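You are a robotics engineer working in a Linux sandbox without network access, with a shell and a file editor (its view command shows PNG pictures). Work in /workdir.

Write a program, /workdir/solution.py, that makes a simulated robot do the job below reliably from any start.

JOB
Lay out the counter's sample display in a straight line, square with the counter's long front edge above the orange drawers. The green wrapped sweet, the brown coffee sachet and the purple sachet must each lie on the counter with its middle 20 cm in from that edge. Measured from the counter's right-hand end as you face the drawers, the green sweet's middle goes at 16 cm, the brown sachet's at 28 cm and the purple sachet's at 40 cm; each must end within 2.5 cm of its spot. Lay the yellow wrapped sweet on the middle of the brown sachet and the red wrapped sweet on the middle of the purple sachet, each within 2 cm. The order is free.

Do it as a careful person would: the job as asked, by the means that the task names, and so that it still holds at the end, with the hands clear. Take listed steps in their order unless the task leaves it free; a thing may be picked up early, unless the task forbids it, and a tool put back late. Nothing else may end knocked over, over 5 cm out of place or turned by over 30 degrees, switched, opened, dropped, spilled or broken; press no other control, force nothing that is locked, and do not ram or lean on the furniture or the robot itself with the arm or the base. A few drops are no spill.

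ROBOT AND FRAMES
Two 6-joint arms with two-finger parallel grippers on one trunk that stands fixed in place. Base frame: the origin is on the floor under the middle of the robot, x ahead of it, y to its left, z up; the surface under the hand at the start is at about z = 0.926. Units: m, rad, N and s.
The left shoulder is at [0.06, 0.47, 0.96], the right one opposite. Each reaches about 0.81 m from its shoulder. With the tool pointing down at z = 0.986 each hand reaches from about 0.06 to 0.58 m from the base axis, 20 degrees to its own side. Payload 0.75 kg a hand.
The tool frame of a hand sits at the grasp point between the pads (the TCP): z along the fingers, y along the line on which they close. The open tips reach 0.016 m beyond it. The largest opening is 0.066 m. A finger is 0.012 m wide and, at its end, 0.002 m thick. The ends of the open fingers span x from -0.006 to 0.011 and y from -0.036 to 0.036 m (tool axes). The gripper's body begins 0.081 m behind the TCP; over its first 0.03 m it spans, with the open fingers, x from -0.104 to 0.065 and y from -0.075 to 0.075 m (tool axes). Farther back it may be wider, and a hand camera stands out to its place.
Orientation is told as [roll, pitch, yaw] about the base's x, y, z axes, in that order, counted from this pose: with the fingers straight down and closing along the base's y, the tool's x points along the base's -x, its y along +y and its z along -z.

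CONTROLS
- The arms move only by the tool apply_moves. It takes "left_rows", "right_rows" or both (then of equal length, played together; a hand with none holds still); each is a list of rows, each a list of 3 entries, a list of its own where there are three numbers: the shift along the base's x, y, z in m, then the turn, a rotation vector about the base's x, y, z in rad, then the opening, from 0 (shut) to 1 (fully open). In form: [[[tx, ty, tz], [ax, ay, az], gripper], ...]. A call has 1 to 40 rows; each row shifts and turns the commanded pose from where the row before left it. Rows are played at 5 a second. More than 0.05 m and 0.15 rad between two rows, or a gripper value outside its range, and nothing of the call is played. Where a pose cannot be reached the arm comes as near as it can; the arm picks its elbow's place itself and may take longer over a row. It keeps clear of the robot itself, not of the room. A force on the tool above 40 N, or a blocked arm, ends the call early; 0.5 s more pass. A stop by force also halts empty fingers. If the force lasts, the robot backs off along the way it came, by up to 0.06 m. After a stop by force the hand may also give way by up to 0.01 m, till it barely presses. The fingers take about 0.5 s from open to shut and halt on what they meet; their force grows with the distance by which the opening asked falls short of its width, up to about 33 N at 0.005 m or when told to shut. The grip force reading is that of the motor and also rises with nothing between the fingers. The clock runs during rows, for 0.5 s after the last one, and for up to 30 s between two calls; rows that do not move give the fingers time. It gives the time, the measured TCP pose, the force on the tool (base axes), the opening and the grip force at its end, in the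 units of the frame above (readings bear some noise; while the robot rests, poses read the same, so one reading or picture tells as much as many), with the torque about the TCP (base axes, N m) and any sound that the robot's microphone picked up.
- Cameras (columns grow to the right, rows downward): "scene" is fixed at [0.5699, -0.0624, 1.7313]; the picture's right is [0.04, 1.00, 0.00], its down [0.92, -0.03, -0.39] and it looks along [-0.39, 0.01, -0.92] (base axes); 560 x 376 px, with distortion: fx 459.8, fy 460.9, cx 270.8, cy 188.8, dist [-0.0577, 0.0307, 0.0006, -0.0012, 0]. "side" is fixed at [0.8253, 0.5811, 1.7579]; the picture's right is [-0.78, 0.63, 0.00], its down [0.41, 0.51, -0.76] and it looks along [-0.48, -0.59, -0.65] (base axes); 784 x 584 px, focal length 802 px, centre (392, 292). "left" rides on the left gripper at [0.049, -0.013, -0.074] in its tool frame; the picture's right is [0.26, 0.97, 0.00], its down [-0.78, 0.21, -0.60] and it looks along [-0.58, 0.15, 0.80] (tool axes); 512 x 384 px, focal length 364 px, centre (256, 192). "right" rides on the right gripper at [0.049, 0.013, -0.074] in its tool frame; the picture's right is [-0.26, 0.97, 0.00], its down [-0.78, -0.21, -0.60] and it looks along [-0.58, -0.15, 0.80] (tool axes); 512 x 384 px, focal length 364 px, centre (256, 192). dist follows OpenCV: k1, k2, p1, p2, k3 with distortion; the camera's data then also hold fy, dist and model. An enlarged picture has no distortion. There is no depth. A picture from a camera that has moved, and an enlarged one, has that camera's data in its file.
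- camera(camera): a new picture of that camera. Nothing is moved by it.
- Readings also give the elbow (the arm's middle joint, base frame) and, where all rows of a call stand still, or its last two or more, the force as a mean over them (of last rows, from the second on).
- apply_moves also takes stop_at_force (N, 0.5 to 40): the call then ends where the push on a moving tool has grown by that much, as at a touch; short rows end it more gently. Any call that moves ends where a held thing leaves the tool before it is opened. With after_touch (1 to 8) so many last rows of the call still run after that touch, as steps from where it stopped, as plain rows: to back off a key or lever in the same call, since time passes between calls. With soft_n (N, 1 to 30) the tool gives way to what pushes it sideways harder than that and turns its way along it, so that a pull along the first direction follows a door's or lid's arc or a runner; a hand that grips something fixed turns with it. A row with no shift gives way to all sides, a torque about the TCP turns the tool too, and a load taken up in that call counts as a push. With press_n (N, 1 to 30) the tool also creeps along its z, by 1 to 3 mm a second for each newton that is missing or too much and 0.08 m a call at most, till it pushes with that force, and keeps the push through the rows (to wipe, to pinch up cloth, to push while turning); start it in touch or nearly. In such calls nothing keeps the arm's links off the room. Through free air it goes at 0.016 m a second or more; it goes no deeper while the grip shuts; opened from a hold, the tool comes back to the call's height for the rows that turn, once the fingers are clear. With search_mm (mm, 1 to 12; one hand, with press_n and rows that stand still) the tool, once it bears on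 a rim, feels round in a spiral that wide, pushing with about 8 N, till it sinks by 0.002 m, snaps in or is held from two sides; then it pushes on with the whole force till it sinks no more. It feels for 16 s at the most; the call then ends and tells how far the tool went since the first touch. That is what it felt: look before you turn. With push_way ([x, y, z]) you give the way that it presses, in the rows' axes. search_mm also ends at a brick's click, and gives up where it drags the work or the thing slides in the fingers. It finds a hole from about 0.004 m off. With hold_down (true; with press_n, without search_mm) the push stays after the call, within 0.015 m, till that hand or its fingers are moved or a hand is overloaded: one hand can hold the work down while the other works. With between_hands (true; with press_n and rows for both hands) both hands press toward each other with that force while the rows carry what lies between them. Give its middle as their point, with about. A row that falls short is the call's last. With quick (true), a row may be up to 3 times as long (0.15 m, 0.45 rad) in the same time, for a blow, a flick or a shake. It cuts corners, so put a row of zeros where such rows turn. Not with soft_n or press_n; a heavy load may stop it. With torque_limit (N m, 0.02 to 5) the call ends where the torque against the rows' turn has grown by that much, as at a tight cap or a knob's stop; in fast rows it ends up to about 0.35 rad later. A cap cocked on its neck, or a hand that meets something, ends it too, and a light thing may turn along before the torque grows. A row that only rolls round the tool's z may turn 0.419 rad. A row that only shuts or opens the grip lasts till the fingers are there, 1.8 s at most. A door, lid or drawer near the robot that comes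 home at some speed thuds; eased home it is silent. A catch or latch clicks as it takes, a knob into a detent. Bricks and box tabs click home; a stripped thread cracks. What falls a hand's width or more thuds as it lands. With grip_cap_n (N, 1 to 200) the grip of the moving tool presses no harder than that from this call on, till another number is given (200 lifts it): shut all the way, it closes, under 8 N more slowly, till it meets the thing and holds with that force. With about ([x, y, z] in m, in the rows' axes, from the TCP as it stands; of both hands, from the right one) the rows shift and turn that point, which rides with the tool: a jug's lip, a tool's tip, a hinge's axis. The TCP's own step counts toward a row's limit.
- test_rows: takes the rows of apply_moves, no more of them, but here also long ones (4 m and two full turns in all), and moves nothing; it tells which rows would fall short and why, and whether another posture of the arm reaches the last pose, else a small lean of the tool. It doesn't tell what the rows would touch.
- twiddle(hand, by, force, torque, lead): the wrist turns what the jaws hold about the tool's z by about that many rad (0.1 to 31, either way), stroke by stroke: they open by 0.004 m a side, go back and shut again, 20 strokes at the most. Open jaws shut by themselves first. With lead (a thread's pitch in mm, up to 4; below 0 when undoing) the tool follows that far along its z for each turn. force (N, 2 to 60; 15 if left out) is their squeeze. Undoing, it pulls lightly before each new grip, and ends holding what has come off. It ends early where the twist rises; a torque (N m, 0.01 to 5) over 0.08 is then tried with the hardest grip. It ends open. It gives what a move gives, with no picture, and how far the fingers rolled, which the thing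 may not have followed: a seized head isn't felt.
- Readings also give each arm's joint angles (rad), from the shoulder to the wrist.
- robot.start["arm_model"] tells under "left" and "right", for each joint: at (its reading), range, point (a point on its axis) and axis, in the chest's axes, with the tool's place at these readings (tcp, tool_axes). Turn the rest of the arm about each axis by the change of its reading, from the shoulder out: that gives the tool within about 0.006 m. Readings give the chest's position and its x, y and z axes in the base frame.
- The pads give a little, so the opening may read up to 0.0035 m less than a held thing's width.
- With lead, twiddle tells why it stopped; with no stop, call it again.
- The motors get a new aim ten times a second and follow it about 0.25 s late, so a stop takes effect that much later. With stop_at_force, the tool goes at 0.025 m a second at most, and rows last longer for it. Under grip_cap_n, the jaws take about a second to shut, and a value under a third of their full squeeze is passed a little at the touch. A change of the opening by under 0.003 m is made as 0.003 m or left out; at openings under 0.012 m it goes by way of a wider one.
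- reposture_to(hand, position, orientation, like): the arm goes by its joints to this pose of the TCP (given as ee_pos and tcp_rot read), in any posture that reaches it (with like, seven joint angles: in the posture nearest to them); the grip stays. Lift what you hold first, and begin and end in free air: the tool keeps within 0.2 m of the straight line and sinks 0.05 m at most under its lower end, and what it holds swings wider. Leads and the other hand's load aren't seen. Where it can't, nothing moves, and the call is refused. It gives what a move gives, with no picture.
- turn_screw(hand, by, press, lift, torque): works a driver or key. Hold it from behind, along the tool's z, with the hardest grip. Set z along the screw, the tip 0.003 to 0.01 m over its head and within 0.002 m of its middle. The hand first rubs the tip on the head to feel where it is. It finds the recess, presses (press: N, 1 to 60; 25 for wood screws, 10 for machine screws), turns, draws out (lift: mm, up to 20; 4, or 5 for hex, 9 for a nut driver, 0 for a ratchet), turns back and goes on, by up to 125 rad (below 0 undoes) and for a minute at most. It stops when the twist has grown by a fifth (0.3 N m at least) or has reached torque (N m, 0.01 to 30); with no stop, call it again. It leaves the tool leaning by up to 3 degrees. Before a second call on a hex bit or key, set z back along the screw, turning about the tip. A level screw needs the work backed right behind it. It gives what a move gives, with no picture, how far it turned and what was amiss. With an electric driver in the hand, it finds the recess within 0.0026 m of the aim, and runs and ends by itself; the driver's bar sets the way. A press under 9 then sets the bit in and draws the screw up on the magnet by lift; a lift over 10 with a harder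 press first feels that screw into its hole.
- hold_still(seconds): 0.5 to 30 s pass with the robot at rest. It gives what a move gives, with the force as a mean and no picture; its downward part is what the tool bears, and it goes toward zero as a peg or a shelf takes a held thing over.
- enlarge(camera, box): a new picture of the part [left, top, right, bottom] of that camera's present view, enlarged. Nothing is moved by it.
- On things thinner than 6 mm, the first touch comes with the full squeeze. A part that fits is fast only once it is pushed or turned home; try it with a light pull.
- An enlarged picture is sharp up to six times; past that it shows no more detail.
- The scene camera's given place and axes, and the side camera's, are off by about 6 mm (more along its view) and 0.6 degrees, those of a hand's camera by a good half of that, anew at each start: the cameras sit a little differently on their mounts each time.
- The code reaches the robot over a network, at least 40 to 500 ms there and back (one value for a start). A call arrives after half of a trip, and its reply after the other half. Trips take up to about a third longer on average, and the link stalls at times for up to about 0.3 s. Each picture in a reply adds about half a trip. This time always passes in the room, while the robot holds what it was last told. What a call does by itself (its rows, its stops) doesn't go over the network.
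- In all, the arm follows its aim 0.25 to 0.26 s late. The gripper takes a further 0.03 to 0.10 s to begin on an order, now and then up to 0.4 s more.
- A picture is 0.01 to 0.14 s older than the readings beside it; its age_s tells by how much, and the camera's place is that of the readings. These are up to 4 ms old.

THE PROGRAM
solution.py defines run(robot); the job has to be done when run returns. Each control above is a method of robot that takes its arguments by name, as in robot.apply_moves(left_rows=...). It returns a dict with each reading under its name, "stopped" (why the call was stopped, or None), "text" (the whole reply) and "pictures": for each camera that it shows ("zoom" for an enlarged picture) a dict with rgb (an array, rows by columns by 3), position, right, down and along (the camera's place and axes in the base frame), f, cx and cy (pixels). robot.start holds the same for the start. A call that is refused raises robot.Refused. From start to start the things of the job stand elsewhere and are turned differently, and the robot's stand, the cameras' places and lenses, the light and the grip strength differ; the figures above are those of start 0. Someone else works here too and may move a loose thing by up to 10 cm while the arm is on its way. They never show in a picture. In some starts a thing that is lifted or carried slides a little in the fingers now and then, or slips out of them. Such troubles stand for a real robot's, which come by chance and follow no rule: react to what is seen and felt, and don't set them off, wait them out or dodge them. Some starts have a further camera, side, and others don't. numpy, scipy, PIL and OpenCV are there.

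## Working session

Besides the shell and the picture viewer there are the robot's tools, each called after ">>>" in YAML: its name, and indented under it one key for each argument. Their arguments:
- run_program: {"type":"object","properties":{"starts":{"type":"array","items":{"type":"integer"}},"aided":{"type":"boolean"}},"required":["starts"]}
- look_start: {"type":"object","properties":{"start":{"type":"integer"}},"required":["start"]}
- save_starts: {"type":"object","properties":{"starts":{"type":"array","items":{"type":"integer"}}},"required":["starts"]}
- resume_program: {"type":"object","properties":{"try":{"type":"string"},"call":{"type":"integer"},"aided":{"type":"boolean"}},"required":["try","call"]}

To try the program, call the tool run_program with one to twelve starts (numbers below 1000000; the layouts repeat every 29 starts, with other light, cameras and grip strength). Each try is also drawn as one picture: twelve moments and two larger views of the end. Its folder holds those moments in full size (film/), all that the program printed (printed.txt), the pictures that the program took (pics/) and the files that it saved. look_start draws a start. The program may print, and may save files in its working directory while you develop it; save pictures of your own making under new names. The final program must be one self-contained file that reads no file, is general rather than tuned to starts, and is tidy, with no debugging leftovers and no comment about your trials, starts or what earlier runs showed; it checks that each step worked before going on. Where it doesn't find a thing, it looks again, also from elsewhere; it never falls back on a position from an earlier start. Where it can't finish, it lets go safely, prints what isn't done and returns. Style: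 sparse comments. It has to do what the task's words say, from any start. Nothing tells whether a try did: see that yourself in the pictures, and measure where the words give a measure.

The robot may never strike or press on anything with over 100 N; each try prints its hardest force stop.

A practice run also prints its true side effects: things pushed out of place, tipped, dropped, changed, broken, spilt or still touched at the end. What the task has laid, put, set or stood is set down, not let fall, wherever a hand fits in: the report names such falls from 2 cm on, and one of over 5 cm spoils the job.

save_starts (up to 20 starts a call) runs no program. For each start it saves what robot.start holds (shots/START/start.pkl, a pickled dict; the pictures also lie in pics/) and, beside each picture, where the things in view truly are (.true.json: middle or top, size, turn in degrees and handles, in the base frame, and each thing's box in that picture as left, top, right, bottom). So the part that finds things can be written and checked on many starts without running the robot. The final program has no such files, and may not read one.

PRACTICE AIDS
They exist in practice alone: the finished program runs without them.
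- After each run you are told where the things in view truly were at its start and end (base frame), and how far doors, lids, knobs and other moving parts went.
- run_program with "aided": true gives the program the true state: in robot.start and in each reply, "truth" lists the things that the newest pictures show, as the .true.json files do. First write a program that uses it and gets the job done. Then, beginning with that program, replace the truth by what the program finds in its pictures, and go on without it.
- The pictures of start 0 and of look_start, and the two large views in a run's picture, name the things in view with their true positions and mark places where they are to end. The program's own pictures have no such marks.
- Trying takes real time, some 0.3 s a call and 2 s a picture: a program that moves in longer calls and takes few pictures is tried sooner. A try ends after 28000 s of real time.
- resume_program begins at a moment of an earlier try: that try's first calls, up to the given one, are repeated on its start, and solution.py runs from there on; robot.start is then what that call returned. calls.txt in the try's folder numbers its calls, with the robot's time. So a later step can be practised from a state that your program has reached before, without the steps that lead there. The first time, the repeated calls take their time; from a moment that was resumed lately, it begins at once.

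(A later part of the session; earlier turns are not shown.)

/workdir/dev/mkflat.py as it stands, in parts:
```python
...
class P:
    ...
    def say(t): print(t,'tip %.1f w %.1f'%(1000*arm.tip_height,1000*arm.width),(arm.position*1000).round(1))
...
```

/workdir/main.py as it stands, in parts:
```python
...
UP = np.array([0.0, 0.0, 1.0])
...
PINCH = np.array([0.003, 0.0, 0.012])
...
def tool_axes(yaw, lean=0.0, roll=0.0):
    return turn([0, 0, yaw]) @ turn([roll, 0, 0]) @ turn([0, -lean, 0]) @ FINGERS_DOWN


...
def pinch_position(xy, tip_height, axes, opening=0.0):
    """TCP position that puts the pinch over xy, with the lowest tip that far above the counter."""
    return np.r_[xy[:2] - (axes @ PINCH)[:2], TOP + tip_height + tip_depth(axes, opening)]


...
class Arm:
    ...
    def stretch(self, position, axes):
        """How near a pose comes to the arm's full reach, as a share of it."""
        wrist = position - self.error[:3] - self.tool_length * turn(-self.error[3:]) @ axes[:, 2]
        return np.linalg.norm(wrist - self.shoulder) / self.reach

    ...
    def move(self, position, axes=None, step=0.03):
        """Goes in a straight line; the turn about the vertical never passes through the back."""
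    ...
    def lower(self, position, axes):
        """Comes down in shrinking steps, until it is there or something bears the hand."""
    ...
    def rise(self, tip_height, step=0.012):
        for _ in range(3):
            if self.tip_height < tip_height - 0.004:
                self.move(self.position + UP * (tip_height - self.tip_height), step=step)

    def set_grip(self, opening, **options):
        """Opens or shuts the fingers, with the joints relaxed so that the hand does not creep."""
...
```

```bash
cd /workdir && sed -n 330,680p main.py
```

```text
    support = []
    for yaw in yaws:
        cells = lines(yaw, inward, end + 0.02 + 0.002 * np.arange(16 * 20))
        step = np.array([sample(slope[c, 0], cells).reshape(-1, 16, 20).mean(2) for c in range(3)])
        step = np.abs(step).max(0) + 2 * np.abs(step[0] - step[2])
        whole = sample(seen, cells).reshape(-1, 16, 20).min(2) > 0.5
        support.append([np.percentile(s[w], 35) if w.sum() >= 6 else 0.0 for s, w in zip(step, whole)])
    support = np.array(support)
    best = support.max(0)
    clear = support > max(3.5 * np.median(best[-80:]), 0.12 * best.max())
    if not clear.any():
        return None
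    last = np.flatnonzero(clear.any(0))[-1]
    band = slice(max(last - 14, 0), last + 1)
    k = ((support * clear)[:, band] ** 3).sum(1).argmax()
    last = np.flatnonzero(clear[k])[-1]
    first = max(last - 5 - int(max(overhang(camera, yaws[k], inward[last]), 0) / CELL), 0)
    edges = ((yaws[k], inward[first + support[k, first:last + 1].argmax()]), (end_yaw + np.pi / 2, end))
    offsets = [offset + overhang(camera, yaw, offset) for yaw, offset in edges]
    return np.linalg.solve([heading(yaw) for yaw, _ in edges], offsets), yaws[k]


class Counter:
    """The counter's corner, its speckle and what else stands on it."""

    def __init__(self, views):
        self.window = Window()
        tops = [view.from_above(self.window) for view in views]
        corner = find_corner(tops, self.window, views[0].position) if tops else None
        if corner is None:
            raise Setback("the counter's edges were not found")
        self.corner, self.yaw = corner
        self.axes = np.array([heading(self.yaw), heading(self.yaw + np.pi / 2)])
        surface = self.depth(self.window.xy) > 0.006
        stone = [shrink(seen & surface & is_stone(rgb), 7) for rgb, seen in tops]
        self.speckle, _ = blend([speckle(rgb, usable) for (rgb, _), usable in zip(tops, stone)], stone)
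        colours = [balanced_hsv(rgb, seen & surface) for rgb, seen in tops]
        odd = [(c[..., 2] > 3) | ((c[..., 1] > 0.4) & (c[..., 2] > 1.5)) for c in colours]
        self.taken = shrink((blend(odd, [seen for _, seen in tops])[0] > 0.4) & surface, 3)
        self.clutter = np.zeros_like(self.taken)

    def depth(self, xy):
        """How far points lie inside the counter's edges."""
        return ((xy - self.corner) @ self.axes.T).min(-1)

    def spot(self, from_front, from_end):
        return np.r_[self.corner + np.array([from_front, from_end]) @ self.axes, self.yaw]

    def note_clutter(self, poses):
        clutter = self.taken.copy()
        for thing, pose in poses.items():
            clutter &= np.linalg.norm(self.window.xy - pose[:2], axis=2) > thing.shape.length / 2 + 0.015
        self.clutter = grow(clutter, 21)

    def cluttered(self, points):
        cells = self.window.cells(points[..., :2]).clip(0, np.array(MAP_SHAPE) - 1).astype(int)
        return self.clutter[cells[..., 0], cells[..., 1]]

    def find(self, views, things, window=None, floor=0.0):
        """Poses of those of the things that the views show, lying that far above the counter."""
        window = window or self.window
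        tops = [view.from_above(window, TOP + floor + 0.006) for view in views]
        depth = self.depth(window.xy)
        far_back = (window.xy - self.corner) @ self.axes[0] > 0.29
        near = (depth > -0.025) & ~(far_back & self.cluttered(window.xy))
        surface = depth > 0
        colours = [balanced_hsv(rgb, seen & surface) for rgb, seen in tops]
        poses = {}
        for thing in things:
            colour, seen = blend([likeness(hsv, thing) for hsv in colours], [seen for _, seen in tops])
            pose = fit_outline(thing.shape, colour * near, seen, window)
            if pose is not None and self.depth(pose[:2]) > 0:
                poses[thing] = pose
        return poses


# The arms

class Arm:
    """One arm. Poses are in the map's frame; error is the true pose less the one that is read."""

    def __init__(self, robot, side):
        self.robot, self.side = robot, side
        self.outward = 1 if side == "left" else -1
        start = robot.start
        model = start["arm_model"][side]
        chest, chest_axes = np.array(start["chest position"]), np.array(start["chest axes"])
        self.zero = np.array(model["at"])
        self.pivots = chest + np.array(model["point"]) @ chest_axes
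        self.hinges = np.array(model["axis"]) @ chest_axes
        self.tcp = chest + np.array(model["tcp"]) @ chest_axes
        self.tool = (np.array(model["tool_axes"]) @ chest_axes).T
        self.shoulder, elbow, wrist = self.pivots[[1, 3, 5]]
        self.reach = np.linalg.norm(elbow - self.shoulder) + np.linalg.norm(wrist - elbow)
        self.tool_length = np.linalg.norm(self.tcp - wrist)
        self.take_readings(start)
        view = View(start["pictures"][side])
        self.nominal_mount = (view.position - self.read_position) @ self.read_axes
        self.mount = self.nominal_mount
        self.mount_axes = view.axes @ self.read_axes
        self.error = np.zeros(6)
        self.placed = False
        self.slack = np.zeros(7)
        self.opening = FULL_OPENING
        self.load = None

    def take_readings(self, reply):
        self.read_position = np.array(reply[self.side + "_ee_pos"])
        self.read_axes = Rotation.from_euler("xyz", reply[self.side + "_tcp_rot"]).as_matrix() @ FINGERS_DOWN
        self.joints = np.array(reply[self.side + "_joint angles"])
        self.width = reply[self.side + "_gripper_width"]

    @property
    def position(self):
        return self.read_position + self.error[:3]

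    @property
    def axes(self):
        return turn(self.error[3:]) @ self.read_axes

    @property
    def tip_height(self):
        return self.position[2] - tip_depth(self.axes, self.width) - TOP

    def forward(self, joints):
        rotation, shift, lines = np.eye(3), np.zeros(3), []
        steps = turn(self.hinges * (joints - self.zero)[:, None])
        for pivot, hinge, step in zip(self.pivots, self.hinges, steps):
            lines.append((rotation @ pivot + shift, rotation @ hinge))
            rotation, shift = rotation @ step, shift + rotation @ (pivot - step @ pivot)
        position = rotation @ self.tcp + shift
        pivots, hinges = np.array(lines).swapaxes(0, 1)
        return position, rotation @ self.tool, np.c_[np.cross(hinges, position - pivots), hinges].T

    def inverse(self, position, axes, joints):
        for _ in range(30):
            now, now_axes, jacobian = self.forward(joints)
            miss = np.r_[position - now, turn_between(now_axes, axes)]
            if np.abs(miss).max() < 2e-5:
                return joints
            joints = joints + (jacobian.T @ np.linalg.solve(jacobian @ jacobian.T + 1e-5 * np.eye(6), miss)).clip(-0.2, 0.2)
        raise Setback(f"a pose is beyond the {self.side} arm's reach")

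    def stretch(self, position, axes):
        """How near a pose comes to the arm's full reach, as a share of it."""
        wrist = position - self.error[:3] - self.tool_length * turn(-self.error[3:]) @ axes[:, 2]
        return np.linalg.norm(wrist - self.shoulder) / self.reach

    def within_reach(self, position, axes):
        """The position as it is read, drawn in level toward the shoulder if it lies too far out."""
        out = position - self.tool_length * axes[:, 2] - self.shoulder
        room = np.sqrt(max((0.99 * self.reach) ** 2 - out[2] ** 2, 0.0))
        return position - np.r_[out[:2], 0.0] * max(1 - room / np.linalg.norm(out[:2]), 0.0)

    def play_rows(self, rows, **options):
        grip = float(self.opening / FULL_OPENING)
        for first in range(0, len(rows), 40):
            part = [[list(map(float, shift)), list(map(float, rotvec)), grip] for shift, rotvec in rows[first:first + 40]]
            reply = self.robot.apply_moves(**{self.side + "_rows": part}, **options)
            self.take_readings(reply)
            if reply["stopped"]:
                self.slack = np.zeros(7)
                raise Setback(reply["stopped"])

    def lag(self, joints):
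        """Each joint's sag, and half the width of the band in which it sticks."""
        lever = self.forward(joints)[2][2]
        return SAG_PER_LEVER * lever, PLAY_UNLOADED + PLAY_PER_LEVER * np.abs(lever)

    def follow(self, path, relax=False):
        """Goes through these joint angles; slack is where each joint's aim stands in its band."""
        rows, joints, slack = [], self.joints, self.slack
        sag, play = self.lag(joints)
        last = self.forward(joints + sag + slack * play)
        for aim in path:
            sag, play = self.lag(aim)
            slack = np.zeros(7) if relax else (slack + 10 * (aim - joints) / play).clip(-1, 1)
            joints, pose = aim, self.forward(aim + sag + slack * play)
            shift, rotvec = pose[0] - last[0], turn_between(last[1], pose[1])
            parts = int(max(np.linalg.norm(shift) / 0.048, np.linalg.norm(rotvec) / 0.145)) + 1
            rows += [(shift / parts, rotvec / parts)] * parts
            last = pose
        self.play_rows(rows + [STILL])
        self.slack = (slack + (joints - self.joints) / play).clip(-1, 1)

    def move(self, position, axes=None, step=0.03):
        """Goes in a straight line; the turn about the vertical never passes through the back."""
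        shift = position - self.position
        start, start_axes, _ = self.forward(self.joints)
        now = self.axes
        axes = now if axes is None else axes
        yaw = np.arctan2(-axes[0, 1], axes[1, 1]) - np.arctan2(-now[0, 1], now[1, 1])
        tilt = turn_between(now, turn(-yaw * UP) @ axes)
        count = int(max(np.linalg.norm(shift) / step, (abs(yaw) + np.linalg.norm(tilt)) / (4 * step))) + 1
        skew = turn(self.error[3:])
        path = [self.joints]
        for share in np.arange(1, count + 1) / count:
            next_axes = skew.T @ turn(share * yaw * UP) @ turn(share * tilt) @ skew @ start_axes
            path.append(self.inverse(self.within_reach(start + share * shift, next_axes), next_axes, path[-1]))
        self.follow(path[1:])

    def settle(self, position, axes, tolerance, step=0.01):
        for _ in range(5):
            miss = position - self.position
            if np.abs(miss).max() < tolerance and np.linalg.norm(turn_between(self.axes, axes)) < 0.025:
                return
            self.move(position, axes, step)

    def lower(self, position, axes):
        """Comes down in shrinking steps, until it is there or something bears the hand."""
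        stalls = 0
        for _ in range(9):
            gap = self.position[2] - position[2]
            if gap < 0.0015 or stalls == 2:
                break
            self.move(position + UP * (0.35 * gap if gap > 0.006 else 0.2 * gap), axes, 0.006)
            stalls = stalls + 1 if self.position[2] - position[2] > 0.85 * gap else 0
        return self.position[2] - position[2]

    def rise(self, tip_height, step=0.012):
        for _ in range(3):
            if self.tip_height < tip_height - 0.004:
                self.move(self.position + UP * (tip_height - self.tip_height), step=step)

    def set_grip(self, opening, **options):
        """Opens or shuts the fingers, with the joints relaxed so that the hand does not creep."""
        self.follow([self.joints], relax=True)
        self.opening = opening
        for _ in range(4):
            before = self.width
            self.play_rows([STILL] * 3, **options)
            if abs(self.width - before) < 0.0007 or abs(self.width - opening) < 0.002:
                return

    def rest(self):
        position = np.array([0.24, 0.56 * self.outward, TOP + 0.19])
        if np.linalg.norm(self.position - position) > 0.05:
            self.rise(0.07)
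            self.opening = FULL_OPENING
            self.move(position, tool_axes(0.0), 0.04)

    def picture(self):
        return View(self.robot.camera(camera=self.side)["pictures"][self.side])

    def calibrate_mount(self):
        """Finds the camera's true place on the hand from the open fingertips against the floor."""
        for yaw in (2.2, 1.7):
            self.move(np.array([0.10, 0.76 * self.outward, TOP + 0.21]), tool_axes(yaw * self.outward), 0.04)
            mount, contrast = fit_mount(self.picture(), self.nominal_mount, self.mount_axes, self.width)
            if contrast > 0.25:
                self.mount = mount
                return

    def look(self, counter):
        """Takes a picture and corrects the pose by it; tells also whether the map was recognised."""
        view = self.picture()
        axes = view.axes.T @ self.mount_axes
        position = view.position - axes @ self.nominal_mount
        view.position, view.axes = self.mount, self.mount_axes
        for side in (-1, 1):
            outline = finger_outline(side, self.width, 0.06)
            corners = view.pixels(np.r_[outline, outline[[0, -1]] + [0, 0.03 * side, 0]])
            cv2.fillConvexPoly(view.clear, cv2.convexHull(corners.astype(np.int32)), 0)
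        view.clear = shrink(view.clear, 7).astype(np.float32)

        def place(error):
            true_axes = turn(error[3:]) @ axes
            view.position, view.axes = position + error[:3] + true_axes @ self.mount, self.mount_axes @ true_axes.T
            return view

        error = register(place, counter, self.error, self.placed)
        if error is not None:
            self.error, self.placed = error, True
        return place(self.error), error is not None


def fit_mount(view, nominal, mount_axes, opening):
    """Camera position in tool axes that lays the fingers' outlines on their silhouettes."""
    view.position, view.axes = nominal, mount_axes
    points, normals = [], []
    for side in (-1, 1):
        outline = finger_outline(side, opening, 0.018)
        for k, count in enumerate((16, 3, 12, 16)):
            points.append(outline[k] + (np.arange(count)[:, None] + 0.5) / count * (outline[k + 1] - outline[k]))
            du, dv = np.diff(view.pixels(outline[k:k + 2]), axis=0)[0]
            normals.append(np.tile(side * np.array([-dv, du]) / np.hypot(du, dv), (count, 1)))
    points, normals = np.concatenate(points), np.concatenate(normals)
    brightness = view.rgb.max(2) / np.percentile(view.rgb.max(2), 75)
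    shift, contrast = np.zeros(3), 0.0
    for span, count, sigma in ((0.012, 25, 2.5), (0.0015, 13, 1.0)):
        image = blur(brightness, sigma)
        shifts = shift + np.array(list(itertools.product(np.linspace(-span, span, count), repeat=3)))
        pixels = view.pixels(points - shifts[:, None])
        scores = (sample(image, (pixels + 1.5 * sigma * normals)[..., ::-1])
                  - sample(image, (pixels - 1.5 * sigma * normals)[..., ::-1])).mean(1)
        shift, contrast = shifts[scores.argmax()], scores.max()
    return nominal + shift, contrast


def register(place, counter, prior, trusted):
    """The pose error with which a hand camera's speckle fits the map, or None."""
    spread = np.repeat([0.004, 0.02] if trusted else [0.012, 0.06], 3)
    attempts = [(0.0, 16)] * trusted + [(yaw, 55) for yaw in (0.0, 0.07, -0.07)]
    for yaw, reach in attempts:
        error = prior + [0, 0, 0, 0, 0, yaw]
        view = place(error)
        window = Window(view.ground(view.centre * [1, 0.9]), 0.17)
        for stage, (half, reach) in enumerate(((20, reach), (16, 8), (14, 4))):
            view = place(error)
            rgb, seen = view.from_above(window)
            usable = shrink(seen & is_stone(rgb) & (counter.depth(window.xy) > 0), 5)
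            here, there, score = match_patches(counter.speckle, speckle(rgb, usable), usable, window, half, reach)
            keep = score > 0.12
            if stage == 0 and len(here) >= 10:
                inliers = cv2.estimateAffine2D(here / CELL, there / CELL, ransacReprojThreshold=2.0, maxIters=5000)[1]
                keep = inliers[:, 0] > 0
            if keep.sum() < 10:
                break
            pixels = view.pixels(np.c_[here[keep], np.full(keep.sum(), TOP)])
            fit = least_squares(lambda e: np.r_[(place(e).ground(pixels)[:, :2] - there[keep]).ravel() / CELL,
                                                (e - prior) / spread], error, loss="cauchy", x_scale=0.01)
            error = fit.x
        else:
            close = np.hypot(*fit.fun[:-6].reshape(-1, 2).T) < 0.8
            if close.sum() >= max(14, 0.5 * len(here)) and np.abs((error - prior) / spread).max() < 5:
                return error
    return None


# The job

def finger_room(shape):
    return shape.length + 0.02, shape.opening + 0.03


def finger_track(shape):
    return 0.022, shape.opening + 0.016


class Job:
    def __init__(self, robot):
        self.robot = robot
        self.arms = [Arm(robot, "right"), Arm(robot, "left")]
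        self.camera = None
        self.counter = None
        self.poses = {}
        self.doubted = {}
        self.tries = dict.fromkeys(THINGS, 0)
        self.moves = dict.fromkeys(THINGS, 0)

    def prepare(self):
```

```bash
cd /workdir && sed -n 680,1000p main.py; cat dev/mkflat.py; cat dev/f1.txt
```

```text
    def prepare(self):
        """Gets the arms out of the way and maps the counter with the first camera that can."""
        for arm in self.arms:
            arm.rest()
            arm.calibrate_mount()
        for self.camera, rows in (("scene", 2), ("scene", 3), ("side", 2)):
            if self.camera in self.robot.start["pictures"]:
                views = enlarged_tiles(self.robot, self.camera, rows, 4)
                try:
                    self.counter = Counter(views)
                except Setback:
                    continue
                self.poses = self.counter.find(views, THINGS)
                self.counter.note_clutter(self.poses)
                return
        raise Setback("the counter's edges were not found")

    def missing(self):
        return [thing for thing in THINGS if thing not in self.poses]

    def survey(self):
        """Looks the counter over, then with the hands' cameras for whatever is still missing."""
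        for arm in self.arms:
            arm.rest()
        self.poses = self.counter.find(enlarged_tiles(self.robot, self.camera, 1, 3), THINGS)
        for arm in self.arms:
            for y, yaw in ((0.36, 0.0), (0.2, 0.0), (0.12, -0.9), (0.3, 1.3)):
                if self.missing():
                    arm.move(np.array([0.26, y * arm.outward, TOP + 0.17]), tool_axes(yaw * arm.outward), 0.04)
                    self.poses.update(self.counter.find([arm.look(self.counter)[0]], self.missing()))
            arm.rest()

    def goal(self, thing):
        if thing.base is None:
            return self.counter.spot(FROM_FRONT, thing.from_end)
        return self.poses.get(thing.base)

    def touching(self, thing, pose, size):
        return [other for other, place in self.poses.items()
                if other is not thing and overlap(pose, size, place, other.shape[:2])]

    def floor(self, thing, pose):
        """Height above the counter of what a thing at this pose lies on."""
        under = self.touching(thing, pose, (0.01, 0.01))
        return SACHET.height if thing.shape is SWEET and any(other.shape is SACHET for other in under) else 0.0

    def in_place(self, thing, strict=True):
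        goal, pose = self.goal(thing), self.poses.get(thing)
        if goal is None or pose is None:
            return False
        miss = np.linalg.norm(pose[:2] - goal[:2])
        strict = strict and self.moves[thing] < 5 and self.tries[thing] < MOST_TRIES
        if thing.base is not None:
            return miss < (0.009 if strict else 0.016)
        covered = any(other.base is thing for other in self.touching(thing, pose, (0.02, 0.02)))
        if strict and not covered:
            return miss < 0.011 and abs(axis_angle(pose[2] - goal[2])) < 0.25
        return miss < (0.016 if strict else 0.019)

    def pose_cost(self, arm, xy, yaw, lean, roll):
        axes = tool_axes(yaw, lean, roll)
        position = pinch_position(xy, 0.0, axes)
        stretch = arm.stretch(position + 0.03 * UP, axes)
        if stretch > 0.975:
            return np.inf
        body = position + BODY_CORNERS @ axes.T
        brushes = self.counter.cluttered(body[body[:, 2] < TOP + CLUTTER_HEIGHT]).any()
        blind = self.counter.depth(xy[:2] + 0.12 * heading(yaw)) < 0
        return (max(stretch - 0.9, 0) / 0.05) ** 2 + lean + 6 * abs(roll) + 20 * brushes + blind

    def plan(self, thing, pose, goal):
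        """The easiest way for one arm to take a thing from the pose to the goal, or None."""
        pick_yaws = [yaw for yaw in pose[2] + np.pi * np.arange(-1, 2) if abs(yaw) < 1.8]
        turns = (0.0, np.pi / 2, -np.pi / 2) if thing.base is not None and self.floor(thing, goal) else (0.0,)
        best = None
        for arm, lean in itertools.product(self.arms, np.radians([0, 10, 18, 25, 31])):
            pick, pick_yaw = min((self.pose_cost(arm, pose, yaw, lean, 0.0), yaw) for yaw in pick_yaws)
            if np.isfinite(pick):
                put, yaw, roll = min((self.pose_cost(arm, goal, yaw, lean, roll), yaw, roll)
                                     for yaw in self.counter.yaw + np.array(turns)
                                     for roll in np.radians([0, 5, -5, 9, -9]))
                if np.isfinite(put) and (best is None or pick + put < best.cost):
                    best = Plan(pick + put, arm, pick_yaw, lean, roll, np.r_[goal[:2], yaw])
        return best

    def plan_stopover(self, thing):
        """A move to a free place from which the thing's spot can be reached, costed with that second move."""
        pose = self.poses[thing]
        final = self.counter.spot(FROM_FRONT, (thing.base or thing).from_end)
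        spots = [(self.goal(other), other.shape) for other in THINGS if other.base is None]
        best = None
        for from_front, from_end in itertools.product(np.arange(0.065, 0.16, 0.02), np.arange(0.06, 0.75, 0.025)):
            place = self.counter.spot(from_front, from_end)
            way = np.linalg.norm(place[:2] - pose[:2])
            if (way < 0.03 or self.occupants(thing, place) or self.counter.cluttered(place)
                    or any(overlap(place, thing.shape[:2], spot, finger_room(shape)) for spot, shape in spots)):
                continue
            first = self.plan(thing, pose, place)
            second = first and self.plan(thing, place, final)
            if second and (best is None or first.cost + second.cost + way + 1 < best.cost):
                best = first._replace(cost=first.cost + second.cost + way + 1)
        return best

    def hindrances(self, thing):
        """Things that lie on this one or where the fingers have to go."""
        pose = self.poses[thing]
        if thing.shape is SWEET and self.floor(thing, pose):
            return []
        near = self.touching(thing, pose, finger_track(thing.shape))
        on_top = self.touching(thing, pose, (0.07, 0.045)) if thing.shape is SACHET else []
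        return near + [other for other in on_top if other.shape is SWEET]

    def occupants(self, thing, goal):
        """Things that lie at the goal, or that could no longer be picked up once it is filled."""
        hemmed_in = [other for other, pose in self.poses.items() if other is not thing and not self.in_place(other)
                     and overlap(pose, finger_track(other.shape), goal, finger_room(thing.shape))]
        return self.touching(thing, goal, finger_room(thing.shape)) + hemmed_in

    def plan_route(self, thing):
        """The move straight to the goal or, where that is awkward, to a stopover."""
        plan = self.plan(thing, self.poses[thing], self.goal(thing))
        if plan is not None and plan.cost <= 2.5:
            return plan
        return min(filter(None, (plan, self.plan_stopover(thing))), key=lambda p: p.cost, default=None)

    def next_move(self):
        """The thing to move next and its plan, or None. Things that are hemmed in come last."""
        options = []
        for thing in THINGS:
            if thing in self.poses and not self.in_place(thing) and (thing.base is None or self.in_place(thing.base)):
                occupants = [other for other in self.occupants(thing, self.goal(thing)) if other is not thing.base]
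                options += [(other, True) for other in self.hindrances(thing) + occupants]
                if not occupants:
                    options.append((thing, False))
        options.sort(key=lambda option: (1 + self.tries[option[0]] if self.hindrances(option[0]) else 0, option[1]))
        for thing, aside in options:
            if self.tries[thing] < MOST_TRIES:
                plan = self.plan_stopover(thing) if aside else self.plan_route(thing)
                if plan:
                    return thing, plan
        return None

    def sight(self, arm, thing, pose, floor, close):
        """The pose as corrected crosswise by the hand's camera. From close by, glare may hide much of the thing."""
        view, _ = arm.look(self.counter)
        seen = self.counter.find([view], [thing], Window(pose, 0.085), floor).get(thing)
        plausible = close
        if seen is not None:
            axes = np.array([heading(pose[2]), heading(pose[2] + np.pi / 2)])
            along, across = axes @ (seen[:2] - pose[:2])
            yaw = axis_angle(seen[2] - pose[2])
            if abs(along) < 0.013 and abs(across) < 0.015 and abs(yaw) < 0.35:
                return pose + np.r_[across * axes[1], yaw]
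            plausible = abs(along) < (0.035 if close else 0.018) and abs(across) < 0.006
        confirmed = thing in self.doubted and np.linalg.norm(self.doubted[thing][:2] - self.poses[thing][:2]) < 0.005
        if plausible or confirmed:
            return pose
        self.doubted[thing] = self.poses[thing]
        raise Setback(f"the {thing.name} is not where it was")

    def get_bearings(self, arm, position, axes):
        """Recognises the map from over a position or, failing that, from farther in and higher."""
        nearer = position + [0.0, 0.06 * np.sign(-position[1]), 0.03]
        for place in (position, nearer, np.array([0.28, 0.14 * arm.outward, TOP + 0.12])):
            if arm.stretch(place, axes) < 0.98:
                arm.move(place, axes)
                if arm.look(self.counter)[1]:
                    return
        if not arm.placed:
            raise Setback(f"the {arm.side} hand's camera does not recognise the counter")

    def pick(self, thing, plan):
        """Takes the thing; returns how far the fingertips are above its underside."""
        arm, shape = plan.arm, thing.shape
        pose = np.r_[self.poses[thing][:2], plan.pick_yaw]
        floor = self.floor(thing, pose)

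        def aim(tip_height, back=0.0):
            axes = tool_axes(pose[2], plan.lean)
            return pinch_position(pose[:2] - back * heading(pose[2]), floor + tip_height, axes), axes

        arm.opening = shape.width + 0.01 if self.hindrances(thing) else shape.opening
        back = 0.03 + 0.08 * plan.lean
        self.get_bearings(arm, *aim(0.06, back))
        arm.settle(*aim(0.04, back / 2), 0.004)
        pose = self.sight(arm, thing, pose, floor, close=False)
        arm.settle(*aim(shape.height + 0.008), 0.004)
        pose = self.sight(arm, thing, pose, floor, close=True)
        for _ in range(4):
            position, axes = aim(shape.height + 0.003)
            arm.move(position, axes, 0.006)
            if abs((position - arm.position) @ axes[:, 1]) < 0.0015:
                break
        if arm.lower(*aim(shape.tip_height)) > 0.003:
            raise Setback(f"the fingers do not get down beside the {thing.name}")
        arm.set_grip(0.0, grip_cap_n=shape.grip_force)
        if shape is SWEET and abs(arm.width - shape.height) < 0.003:
            self.lay_flat(arm, floor)
            raise Setback(f"the {thing.name} stood on its side")
        if not shape.width - 0.010 < arm.width < shape.width + 0.006:
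            raise Setback(f"the fingers did not close on the {thing.name}")
        arm.load = thing
        return max(arm.tip_height - floor, shape.tip_height)

    def lay_flat(self, arm, floor):
        """Nudges the top of a sweet that stands on its narrow side between the fingers, away from the edges."""
        arm.set_grip(SWEET.opening)
        arm.move(arm.position + UP * (floor + 0.018 - arm.tip_height), step=0.008)
        across = arm.axes[:, 1] * [1, 1, 0]
        way = max((across, -across), key=lambda v: self.counter.depth(arm.position[:2] + 0.05 * v[:2]))
        arm.move(arm.position + 0.033 * way, step=0.005)

    def check_load(self, arm):
        if arm.width < arm.load.shape.width - 0.012:
            thing, arm.load = arm.load, None
            raise Setback(f"the {thing.name} slipped out")

    def highest_on_way(self, thing, goal):
        start = self.poses[thing]
        way = goal[:2] - start[:2]
        lane = np.r_[start[:2] + way / 2, np.arctan2(way[1], way[0])]
        passed = self.touching(thing, lane, (np.linalg.norm(way) + 0.11, 0.11))
        return max((other.shape.height + self.floor(other, self.poses[other]) for other in passed), default=0.0)

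    def put(self, thing, plan, grip_height):
        """Carries the thing low, so that a slip does no harm, and sets it down."""
        arm, goal = plan.arm, plan.goal
        axes = tool_axes(goal[2], plan.lean, plan.roll)

        def aim(underside):
            return pinch_position(goal, underside + grip_height, axes, thing.shape.width), axes

        floor = self.floor(thing, goal)
        carry_height = self.highest_on_way(thing, goal) + 0.013
        arm.rise(carry_height + grip_height, 0.008)
        self.check_load(arm)
        arm.move(*aim(carry_height), 0.018)
        self.check_load(arm)
        arm.look(self.counter)
        arm.settle(*aim(floor + 0.01), 0.003)
        self.check_load(arm)
        arm.lower(*aim(floor + 0.0005))
        self.let_go(arm)

    def let_go(self, arm):
        thing, arm.load = arm.load, None
        arm.set_grip(thing.shape.opening)
        arm.rise(0.04, 0.008)

    def withdraw(self, arm):
        """Sets down whatever the hand still holds and lifts it clear."""
        if arm.load is not None and arm.width > arm.load.shape.width - 0.012:
            pinch = np.r_[(arm.position + arm.axes @ PINCH)[:2], 0.0]
            tip_height = self.floor(arm.load, pinch) + arm.load.shape.tip_height
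            try:
                arm.lower(arm.position + UP * (tip_height - arm.tip_height), arm.axes)
            except Setback:
                pass
            self.let_go(arm)
        arm.load = None
        if arm.opening == 0.0:
            arm.set_grip(min(arm.width + 0.016, FULL_OPENING))
        arm.rise(0.07)

    def recover(self):
        for arm in self.arms:
            for _ in range(3):
                try:
                    self.withdraw(arm)
                    arm.rest()
                    break
                except (Setback, self.robot.Refused):
                    continue

    def work(self):
        self.prepare()
        fresh, idle = not self.missing(), 0
        for _ in range(40):
            try:
                if not fresh:
                    self.survey()
                fresh = False
                if all(self.in_place(thing) for thing in THINGS):
                    return
                move = self.next_move()
                if move is None:
                    idle += 1
                    if idle == 2:
                        return
                    continue
                thing, plan = move
                self.tries[thing] += 1
                self.put(thing, plan, self.pick(thing, plan))
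                self.moves[thing] += 1
            except (Setback, self.robot.Refused) as setback:
                print("Looking again:", setback)
                self.recover()


def run(robot):
    job = Job(robot)
    try:
        job.work()
    except (Setback, robot.Refused) as setback:
        print("Stopped:", setback)
    finally:
        job.recover()
    left = [thing.name for thing in THINGS if job.counter is None or not job.in_place(thing, strict=False)]
    print("Not done: " + ", ".join(left) if left else "The display is laid out.")
import pickle,sys,base64,numpy as np
st,L=pickle.load(open('/workdir/runs/016_start99/log.pkl','rb'))
st={k:v for k,v in st.items() if k!='pictures'}|{'pictures':{s:dict(st['pictures'][s],rgb=[[[0,0,0]]]) for s in('left','right')}}
blob=base64.b64encode(pickle.dumps(st,2)).decode()
open('/workdir/solution.py','w').write(open('/workdir/main.py').read()+f'''
import pickle,base64
class P:
    def __init__(s,r): s.r=r; s.start=pickle.loads(base64.b64decode("{blob}"))
    def __getattr__(s,n): return getattr(s.r,n)
def run(robot):
    arm=Arm(P(robot),'right'); arm.take_readings(robot.start); arm.opening=0.0
    arm.error=np.r_[0.0076,-0.0031,-0.0039,np.radians([-3.6,-4.4,0.3])]
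    floor=0.0
    def say(t): print(t,'tip %.1f w %.1f'%(1000*arm.tip_height,1000*arm.width),(arm.position*1000).round(1))
    say('start'); way=np.array([-1.0,0,0])
'''+open(sys.argv[1]).read()+"    arm.rise(0.07)\n")
    foot, axes = arm.position - UP * arm.tip_height, arm.axes
    arm.set_grip(SWEET.width)
    arm.rise(floor + 0.04); say('up')
    arm.set_grip(0.004)
    arm.lower(foot + UP * (floor + SWEET.width - 0.001), axes); say('on top')
    arm.move(foot + UP * (floor + SWEET.width - 0.003) + 0.025 * way, axes, 0.004); say('dragged')
```

```bash
cd /workdir && cat > dev/f2.txt <<'EOF'
    print('axes',arm.axes.round(2),'stretch',arm.stretch(arm.position,arm.axes))
    yaw=np.arctan2(-arm.axes[0,1],arm.axes[1,1]); print('yaw',yaw)
    xy=(arm.position+arm.axes@PINCH)[:2]
    opts=[]
    for roll in (0.7,-0.7):
        axes=tool_axes(yaw,0.0,roll); pos=pinch_position(xy,floor+0.004,axes,0.03)
        print(roll,arm.stretch(pos,axes)); opts.append((arm.stretch(pos,axes),roll))
    roll=min(opts)[1]
    axes=tool_axes(yaw,0.0,roll); pos=pinch_position(xy,floor+0.004,axes,0.03)
    arm.rise(floor+0.02,0.008); say('up')
    arm.move(pos+0.012*UP,axes,0.015); say('rolled')
    arm.lower(pos,axes); say('low')
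    arm.set_grip(0.03); say('open')
    arm.move(arm.position-0.05*axes[:,2],axes,0.008); say('out')
EOF
python3 dev/mkflat.py dev/f2.txt; tail -30 runs/016_start99/notes.txt | cut -c1-200
```

```text
 248.7 #154   find g(326.9 -99.4 87)
 250.4 #155   move [327.  -97.6 958. ] miss [1.3 0.4 1.2] [ 0.3 -0.2 -0.1] r tip 17.1 w 36.6 F [12.1 12.9  2.9] g 0.1
 251.7 #156   move [327.  -97.6 950. ] miss [-0.9  1.5 -0.6] [0.2 0.1 0.2] r tip 7.3 w 36.6 F [0.5 1.9 4.6] g 0.0
 252.8 #157   move [327.  -97.6 945.9] miss [-0.4  1.1  3. ] [ 0.1 -0.2  0.1] r tip 6.8 w 36.3 F [ 2.9  4.5 12.4] g 0.1
 253.9 #158   move [327.  -97.6 945.8] miss [0.  0.9 2.9] [ 0.7 -0.3 -0.1] r tip 6.5 w 36.2 F [ 5.2  9.1 19.4] g 0.0
 253.9 #158 SETBACK the fingers do not get down beside the green sweet
 256.0 #159   move [ 327.   -96.7 1012.1] miss [-0.1 -1.8 -4.6]  r tip 65.5 w 36.6 F [-1.2 -0.8 -9.8] g 0.1
 257.1 #160   move [ 326.9  -98.5 1012.1] miss [ 0.5 -0.8 -0. ]  r tip 70.0 w 36.6 F [-1.3 -1.8 -9.1] g 0.0
 260.6 #161   move [ 240. -560. 1116.] miss [-0.6 -1.7 -3.7] [-0.8 -1.  -0.1] r tip 169.7 w 65.5 F [ -7.    4.9 -10.6] g 0.0
 260.6 #164 SURVEY b(150.7 256.5 -2) p(161.5 466.5 -0) g(94.5 255.5 86) r(237.0 46.5 89) y(48.0 179.6 89)
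 260.6 #164 MOVE test -0.052 0.03 from x to y
 267.8 #165   move [ 328.3  -67.6 1002. ] miss [ 0.4 -0.3 -0.2] [ 1.1 -0.5  0.1] r tip 59.6 w 37.6 F [-11.3 -16.5  -7.7] g 0.1
 267.8 #166   look True [ 6.8 -2.8 -4.3] [-3.7 -4.5 -0.7] tip 58.9
 270.0 #167   move [327.3 -82.5 982. ] miss [ 0.  -0.4  1.4] [-0.4  0.1 -0.3] r tip 41.4 w 37.6 F [13.2 18.3  4. ] g 0.0
 270.0 #168   look True [ 7.3 -2.8 -3.8] [-3.7 -4.4 -0.4] tip 41.8
 270.0 #168   find g(327.3 -98.2 87)
 272.2 #169   move [327.4 -97.6 963. ] miss [ 0.   0.3 -0.4] [ 0.3  0.2 -0. ] r tip 20.5 w 37.6 F [12.6 16.7  3.3] g 0.0
 272.2 #170   look True [ 7.  -3.  -3.8] [-3.8 -4.3  0.2] tip 20.5
 272.2 #170   find g(327.0 -99.2 87)
 273.9 #171   move [327.1 -97.6 958. ] miss [-0.8  0.9 -0.2] [ 0.3 -0.   0.4] r tip 15.8 w 37.6 F [6.  7.5 4.5] g 0.0
 275.2 #172   move [327.1 -97.6 949.5] miss [ 0.  -0.8  0. ] [-0.2 -0.2 -0.2] r tip 7.4 w 37.6 F [ 0.2 -0.9  5.9] g 0.1
 276.3 #173   move [327.1 -97.6 945.9] miss [ 0.8 -0.5  2.6] [ 0.1 -0.5 -0.3] r tip 6.4 w 37.4 F [ 2.1  3.2 13.3] g 0.0
 277.3 #174   move [327.1 -97.6 945.7] miss [ 0.8 -0.4  2.9] [ 0.2 -0.4 -0.3] r tip 6.5 w 37.5 F [-3.4 -5.1 12.6] g 0.0
 278.4 #175   move [327.1 -97.6 945.7] miss [ 0.8 -0.4  2.9] [ 0.3 -0.2 -0. ] r tip 6.5 w 37.5 F [-5.5 -8.3 12.9] g 0.0
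 278.4 #175 SETBACK the fingers do not get down beside the green sweet
 280.5 #176   move [ 328.   -98.  1012.1] miss [ 0.1  1.1 -7.8]  r tip 62.2 w 34.7 F [-1.  -2.3 -9.9] g 0.1
 281.6 #177   move [ 328.1  -96.9 1012.2] miss [-0.7 -0.7 -0.8]  r tip 69.1 w 34.7 F [-1.  -1.1 -8.9] g 0.0
 285.1 #178   move [ 240. -560. 1116.] miss [-3.1 -1.2  0. ] [-0.8 -1.  -0.4] r tip 173.4 w 65.7 F [ -5.9   4.9 -10.1] g 0.0
 285.1 #181 SURVEY b(150.7 257.1 -2) p(161.5 466.5 -0) g(94.5 255.5 86) r(237.0 46.4 89) y(48.0 179.6 89)
 285.1 #181 END
```

>>> resume_program:
  try: "016_start99"
  call: 91

```text
start 99: the program ran to its end; ended at 167 s after 8 calls; force stops 0; side effects: none; picture: runs/018_start99/film.png
truly, at the start (base frame, m): coffee sachet middle [0.349, 0.0, 0.93], turned -90.0 degrees; ube powder sachet middle [0.393, 0.122, 0.93], turned -90.0 degrees; wrapped polvoron middle [0.361, -0.178, 0.932], turned -90.0 degrees; wrapped polvoron middle [0.279, -0.166, 0.932], turned -90.0 degrees; wrapped polvoron middle [0.469, -0.301, 0.932], turned -90.0 degrees; calamansi middle [0.576, -0.015, 0.943], turned -75.0 degrees; calamansi middle [0.577, -0.116, 0.943], turned -137.0 degrees; calamansi middle [0.594, 0.017, 0.943], turned 105.0 degrees; calamansi middle [0.606, 0.048, 0.943], turned 157.0 degrees; calamansi middle [0.583, -0.075, 0.943], turned 57.0 degrees; calamansi middle [0.598, -0.041, 0.943], turned -124.0 degrees; calamansi middle [0.613, -0.012, 0.943], turned -169.0 degrees; calamansi middle [0.633, 0.071, 0.943], turned 60.0 degrees; mango middle [0.67, -0.26, 0.952], turned -10.0 degrees; calamansi middle [0.631, 0.018, 0.943], turned -125.0 degrees; calamansi middle [0.631, -0.109, 0.943], turned -4.0 degrees
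truly, at the end (base frame, m): coffee sachet middle [0.378, -0.094, 0.93], turned -92.0 degrees; halo-halo counter top [0.58, 0.7, 0.926], turned -90.0 degrees; ube powder sachet middle [0.393, 0.122, 0.93], turned -90.0 degrees; wrapped polvoron middle [0.316, -0.062, 0.932], turned -96.0 degrees; wrapped polvoron middle [0.279, -0.166, 0.932], turned -89.0 degrees; wrapped polvoron middle [0.469, -0.301, 0.932], turned -90.0 degrees; calamansi middle [0.577, -0.116, 0.943], turned -137.0 degrees; calamansi middle [0.583, -0.075, 0.943], turned 57.0 degrees; calamansi middle [0.576, -0.015, 0.943], turned -75.0 degrees; calamansi middle [0.598, -0.041, 0.943], turned -124.0 degrees; calamansi middle [0.594, 0.017, 0.943], turned 105.0 degrees; calamansi middle [0.616, -0.079, 0.943], turned -139.0 degrees; calamansi middle [0.613, -0.012, 0.943], turned -169.0 degrees; calamansi middle [0.631, -0.109, 0.943], turned -4.0 degrees; calamansi middle [0.606, 0.048, 0.943], turned 157.0 degrees; calamansi middle [0.631, -0.049, 0.943], turned -59.0 degrees
start tip 3.6 w 12.3 [311.4 -95.5 945.6]
axes [[ 0.04  1.    0.  ]
 [ 1.   -0.04  0.  ]
 [ 0.    0.   -1.  ]] stretch 0.8007071427703053
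yaw -1.6150918360241215
0.7 0.6996431630752792
-0.7 0.9086518792915927
up tip 18.8 w 12.3 [311.1 -94.7 960.8]
rolled tip 23.7 w 12.3 [305.  -95.3 966.5]
low tip 25.1 w 12.3 [307.8 -95.1 967.9]
open tip 25.6 w 30.3 [307.8 -94.9 973.4]
out tip 45.6 w 30.3 [304.6 -93.6 993.5]
```

View /workdir/runs/018_start99/film.png

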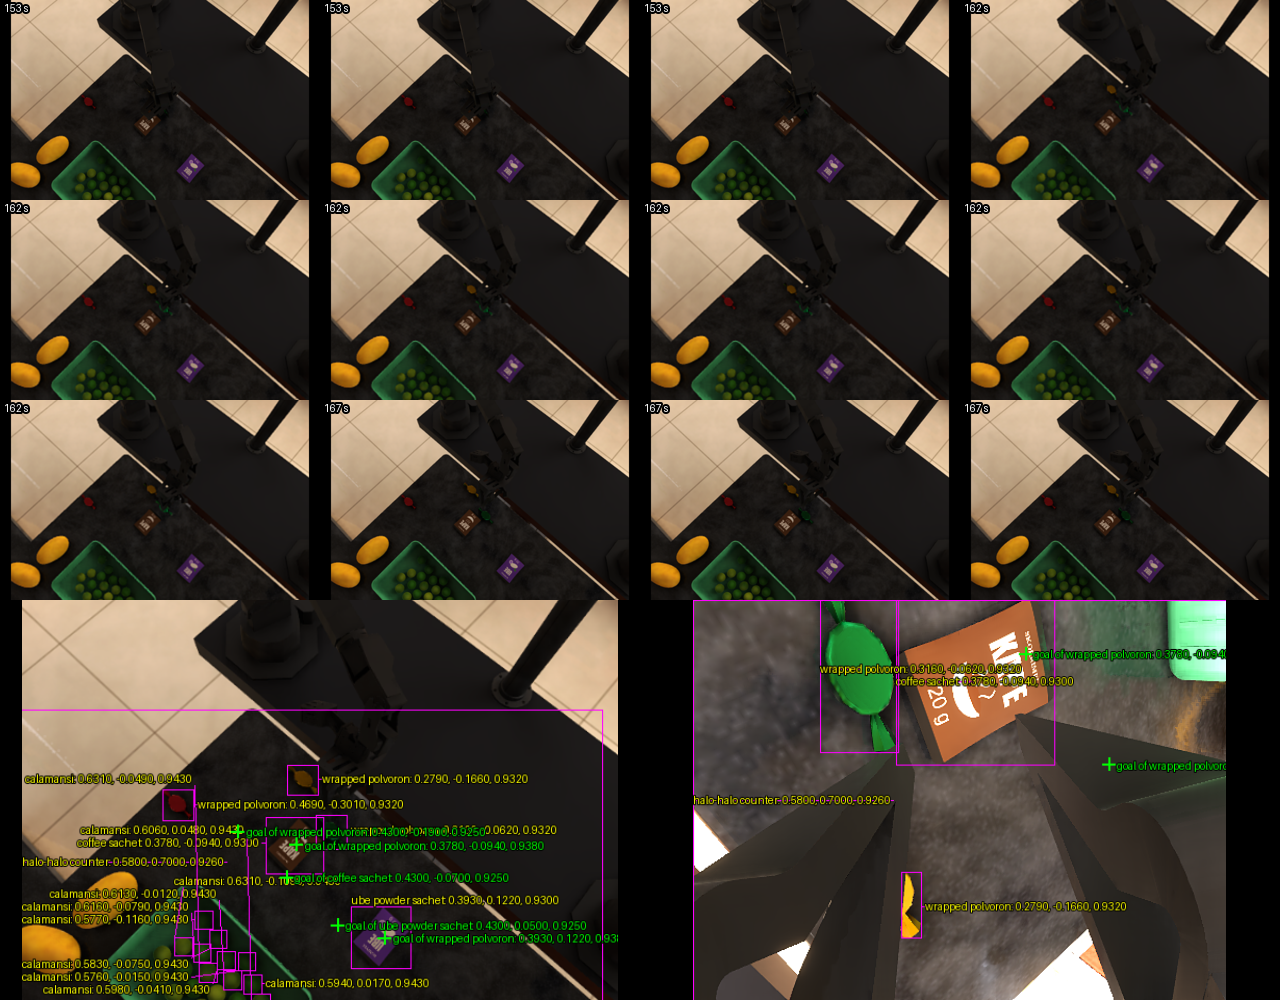

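```bash
cd /workdir && tail -12 runs/018_start99/calls.txt | cut -c1-400; ls runs/018_start99 runs/018_start99/film
```

```text
88 149.3 s apply_moves
89 150.4 s apply_moves
90 153.3 s apply_moves
91 154.6 s apply_moves
92 156.2 s apply_moves
93 159.1 s apply_moves
94 160.2 s apply_moves
95 161.3 s apply_moves
96 162.4 s apply_moves
97 163.9 s apply_moves
98 165.0 s apply_moves
99 166.5 s apply_moves
runs/018_start99:
calls.txt
film
film.png
printed.txt
solution.py

runs/018_start99/film:
00_153s.png
01_153s.png
02_153s.png
03_162s.png
04_162s.png
05_162s.png
06_162s.png
07_162s.png
08_162s.png
09_167s.png
10_167s.png
11_167s.png
```

```bash
cd /workdir && cat > dev/f2.txt <<'EOF'
    yaw=np.arctan2(-arm.axes[0,1],arm.axes[1,1]); print('yaw',yaw)
    xy=(arm.position+arm.axes@PINCH)[:2]
    def more(t):
        say(t); r=robot.hold_still(seconds=0.5); print('   ',r['right_ft_force'],r['right_joint angles'],r['right_elbow'],r['right_tcp_rot'])
    print(arm.robot.start['arm_model']['right']['range'])
    arm.rise(floor+0.02,0.008); say('up')
    for roll in (0.55,0.7,0.0,-0.55,-0.7):
        axes=tool_axes(yaw,0.0,roll); pos=pinch_position(xy,floor+0.004,axes,0.03)
        arm.move(pos+0.012*UP,axes,0.015); more('rolled %.2f'%roll)
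        if roll: arm.lower(pos,axes); more('low')
    arm.set_grip(0.03); say('open')
    arm.move(arm.position-0.05*axes[:,2],axes,0.008); say('out')
EOF
python3 dev/mkflat.py dev/f2.txt
```

```text
(no output)
```

>>> resume_program:
  try: "016_start99"
  call: 91

```text
start 99: the program ran to its end; ended at 191 s after 25 calls; force stops 0; side effects: none; picture: runs/019_start99/film.png
truly, at the start (base frame, m): coffee sachet middle [0.349, 0.0, 0.93], turned -90.0 degrees; ube powder sachet middle [0.393, 0.122, 0.93], turned -90.0 degrees; wrapped polvoron middle [0.361, -0.178, 0.932], turned -90.0 degrees; wrapped polvoron middle [0.279, -0.166, 0.932], turned -90.0 degrees; wrapped polvoron middle [0.469, -0.301, 0.932], turned -90.0 degrees; calamansi middle [0.576, -0.015, 0.943], turned -75.0 degrees; calamansi middle [0.577, -0.116, 0.943], turned -137.0 degrees; calamansi middle [0.594, 0.017, 0.943], turned 105.0 degrees; calamansi middle [0.606, 0.048, 0.943], turned 157.0 degrees; calamansi middle [0.583, -0.075, 0.943], turned 57.0 degrees; calamansi middle [0.598, -0.041, 0.943], turned -124.0 degrees; calamansi middle [0.613, -0.012, 0.943], turned -169.0 degrees; calamansi middle [0.633, 0.071, 0.943], turned 60.0 degrees; mango middle [0.67, -0.26, 0.952], turned -10.0 degrees; calamansi middle [0.631, 0.018, 0.943], turned -125.0 degrees; calamansi middle [0.631, -0.109, 0.943], turned -4.0 degrees
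truly, at the end (base frame, m): coffee sachet middle [0.379, -0.094, 0.93], turned -92.0 degrees; halo-halo counter top [0.58, 0.7, 0.926], turned -90.0 degrees; ube powder sachet middle [0.393, 0.122, 0.93], turned -90.0 degrees; wrapped polvoron middle [0.314, -0.092, 0.932], turned -93.0 degrees; wrapped polvoron middle [0.279, -0.166, 0.932], turned -89.0 degrees; wrapped polvoron middle [0.469, -0.301, 0.932], turned -90.0 degrees; calamansi middle [0.577, -0.116, 0.943], turned -137.0 degrees; calamansi middle [0.583, -0.075, 0.943], turned 57.0 degrees; calamansi middle [0.576, -0.015, 0.943], turned -75.0 degrees; calamansi middle [0.598, -0.041, 0.943], turned -124.0 degrees; calamansi middle [0.616, -0.079, 0.943], turned -139.0 degrees; calamansi middle [0.594, 0.017, 0.943], turned 105.0 degrees; calamansi middle [0.613, -0.012, 0.943], turned -169.0 degrees; calamansi middle [0.631, -0.109, 0.943], turned -4.0 degrees; calamansi middle [0.631, -0.049, 0.943], turned -59.0 degrees; calamansi middle [0.606, 0.048, 0.943], turned 157.0 degrees
start tip 3.6 w 12.3 [311.4 -95.5 945.6]
yaw -1.6150918360241215
[[-3.05433, 3.05433], [-1.81514, 1.22173], [0.0, 0.0], [0.03491, 3.10669], [-3.05433, 3.05433], [-1.8326, 2.19911], [-3.05433, 3.05433]]
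up tip 19.3 w 12.3 [310.9 -94.9 961.3]
rolled 0.55 tip 22.7 w 12.3 [304.2 -95.3 965.6]
    [6.4, 14.7, 0.8] [1.197, 0.192, 0.0, 1.703, -0.483, 1.087, 3.026] [0.1019, -0.3619, 1.243] [0.468, 0.056, -1.623]
low tip 7.5 w 12.3 [304.3 -94.8 950.4]
    [-0.5, 2.9, 6.0] [1.196, 0.208, 0.0, 1.735, -0.492, 1.04, 3.051] [0.104, -0.358, 1.2411] [0.464, 0.061, -1.623]
rolled 0.70 tip 7.6 w 12.3 [305.3 -96.2 950.5]
    [2.3, 3.7, -1.7] [1.199, 0.208, 0.0, 1.735, -0.51, 1.047, 3.053] [0.104, -0.358, 1.2411] [0.48, 0.051, -1.618]
low tip 7.6 w 12.3 [305.3 -96.2 950.5]
    [2.7, 2.2, -1.3] [1.199, 0.208, 0.0, 1.737, -0.51, 1.047, 3.053] [0.104, -0.358, 1.2411] [0.48, 0.051, -1.618]
rolled 0.00 tip 9.9 w 12.3 [313.  -92.8 951.9]
    [-9.6, -13.6, -3.2] [0.953, 0.353, 0.0, 1.442, 0.101, 1.347, 2.538] [0.152, -0.3401, 1.221] [-0.082, 0.054, -1.611]
rolled -0.55 tip 12.1 w 12.3 [315.4 -97.5 955.1]
    [-15.3, -14.1, -2.6] [0.78, 0.618, 0.0, 1.126, 0.497, 1.817, 2.391] [0.2178, -0.314, 1.17] [-0.648, 0.043, -1.607]
low tip 9.6 w 12.3 [317.2 -95.4 952.4]
    [16.2, 15.2, 5.5] [0.777, 0.616, 0.0, 1.138, 0.506, 1.791, 2.382] [0.218, -0.314, 1.1699] [-0.642, 0.061, -1.618]
rolled -0.70 tip 14.4 w 12.3 [318.  -95.3 956.6]
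    [-16.3, -14.3, -2.2] [0.745, 0.7, 0.0, 1.04, 0.609, 1.923, 2.402] [0.2351, -0.308, 1.1511] [-0.794, 0.058, -1.62]
low tip 10.0 w 12.3 [319.6 -96.  952.2]
    [15.8, 15.9, 4.3] [0.745, 0.695, 0.0, 1.058, 0.597, 1.902, 2.395] [0.2349, -0.309, 1.1519] [-0.778, 0.054, -1.625]
open tip 8.8 w 29.3 [315.7 -95.7 956.5]
out tip 37.2 w 30.3 [353.1 -98.3 985.3]
```

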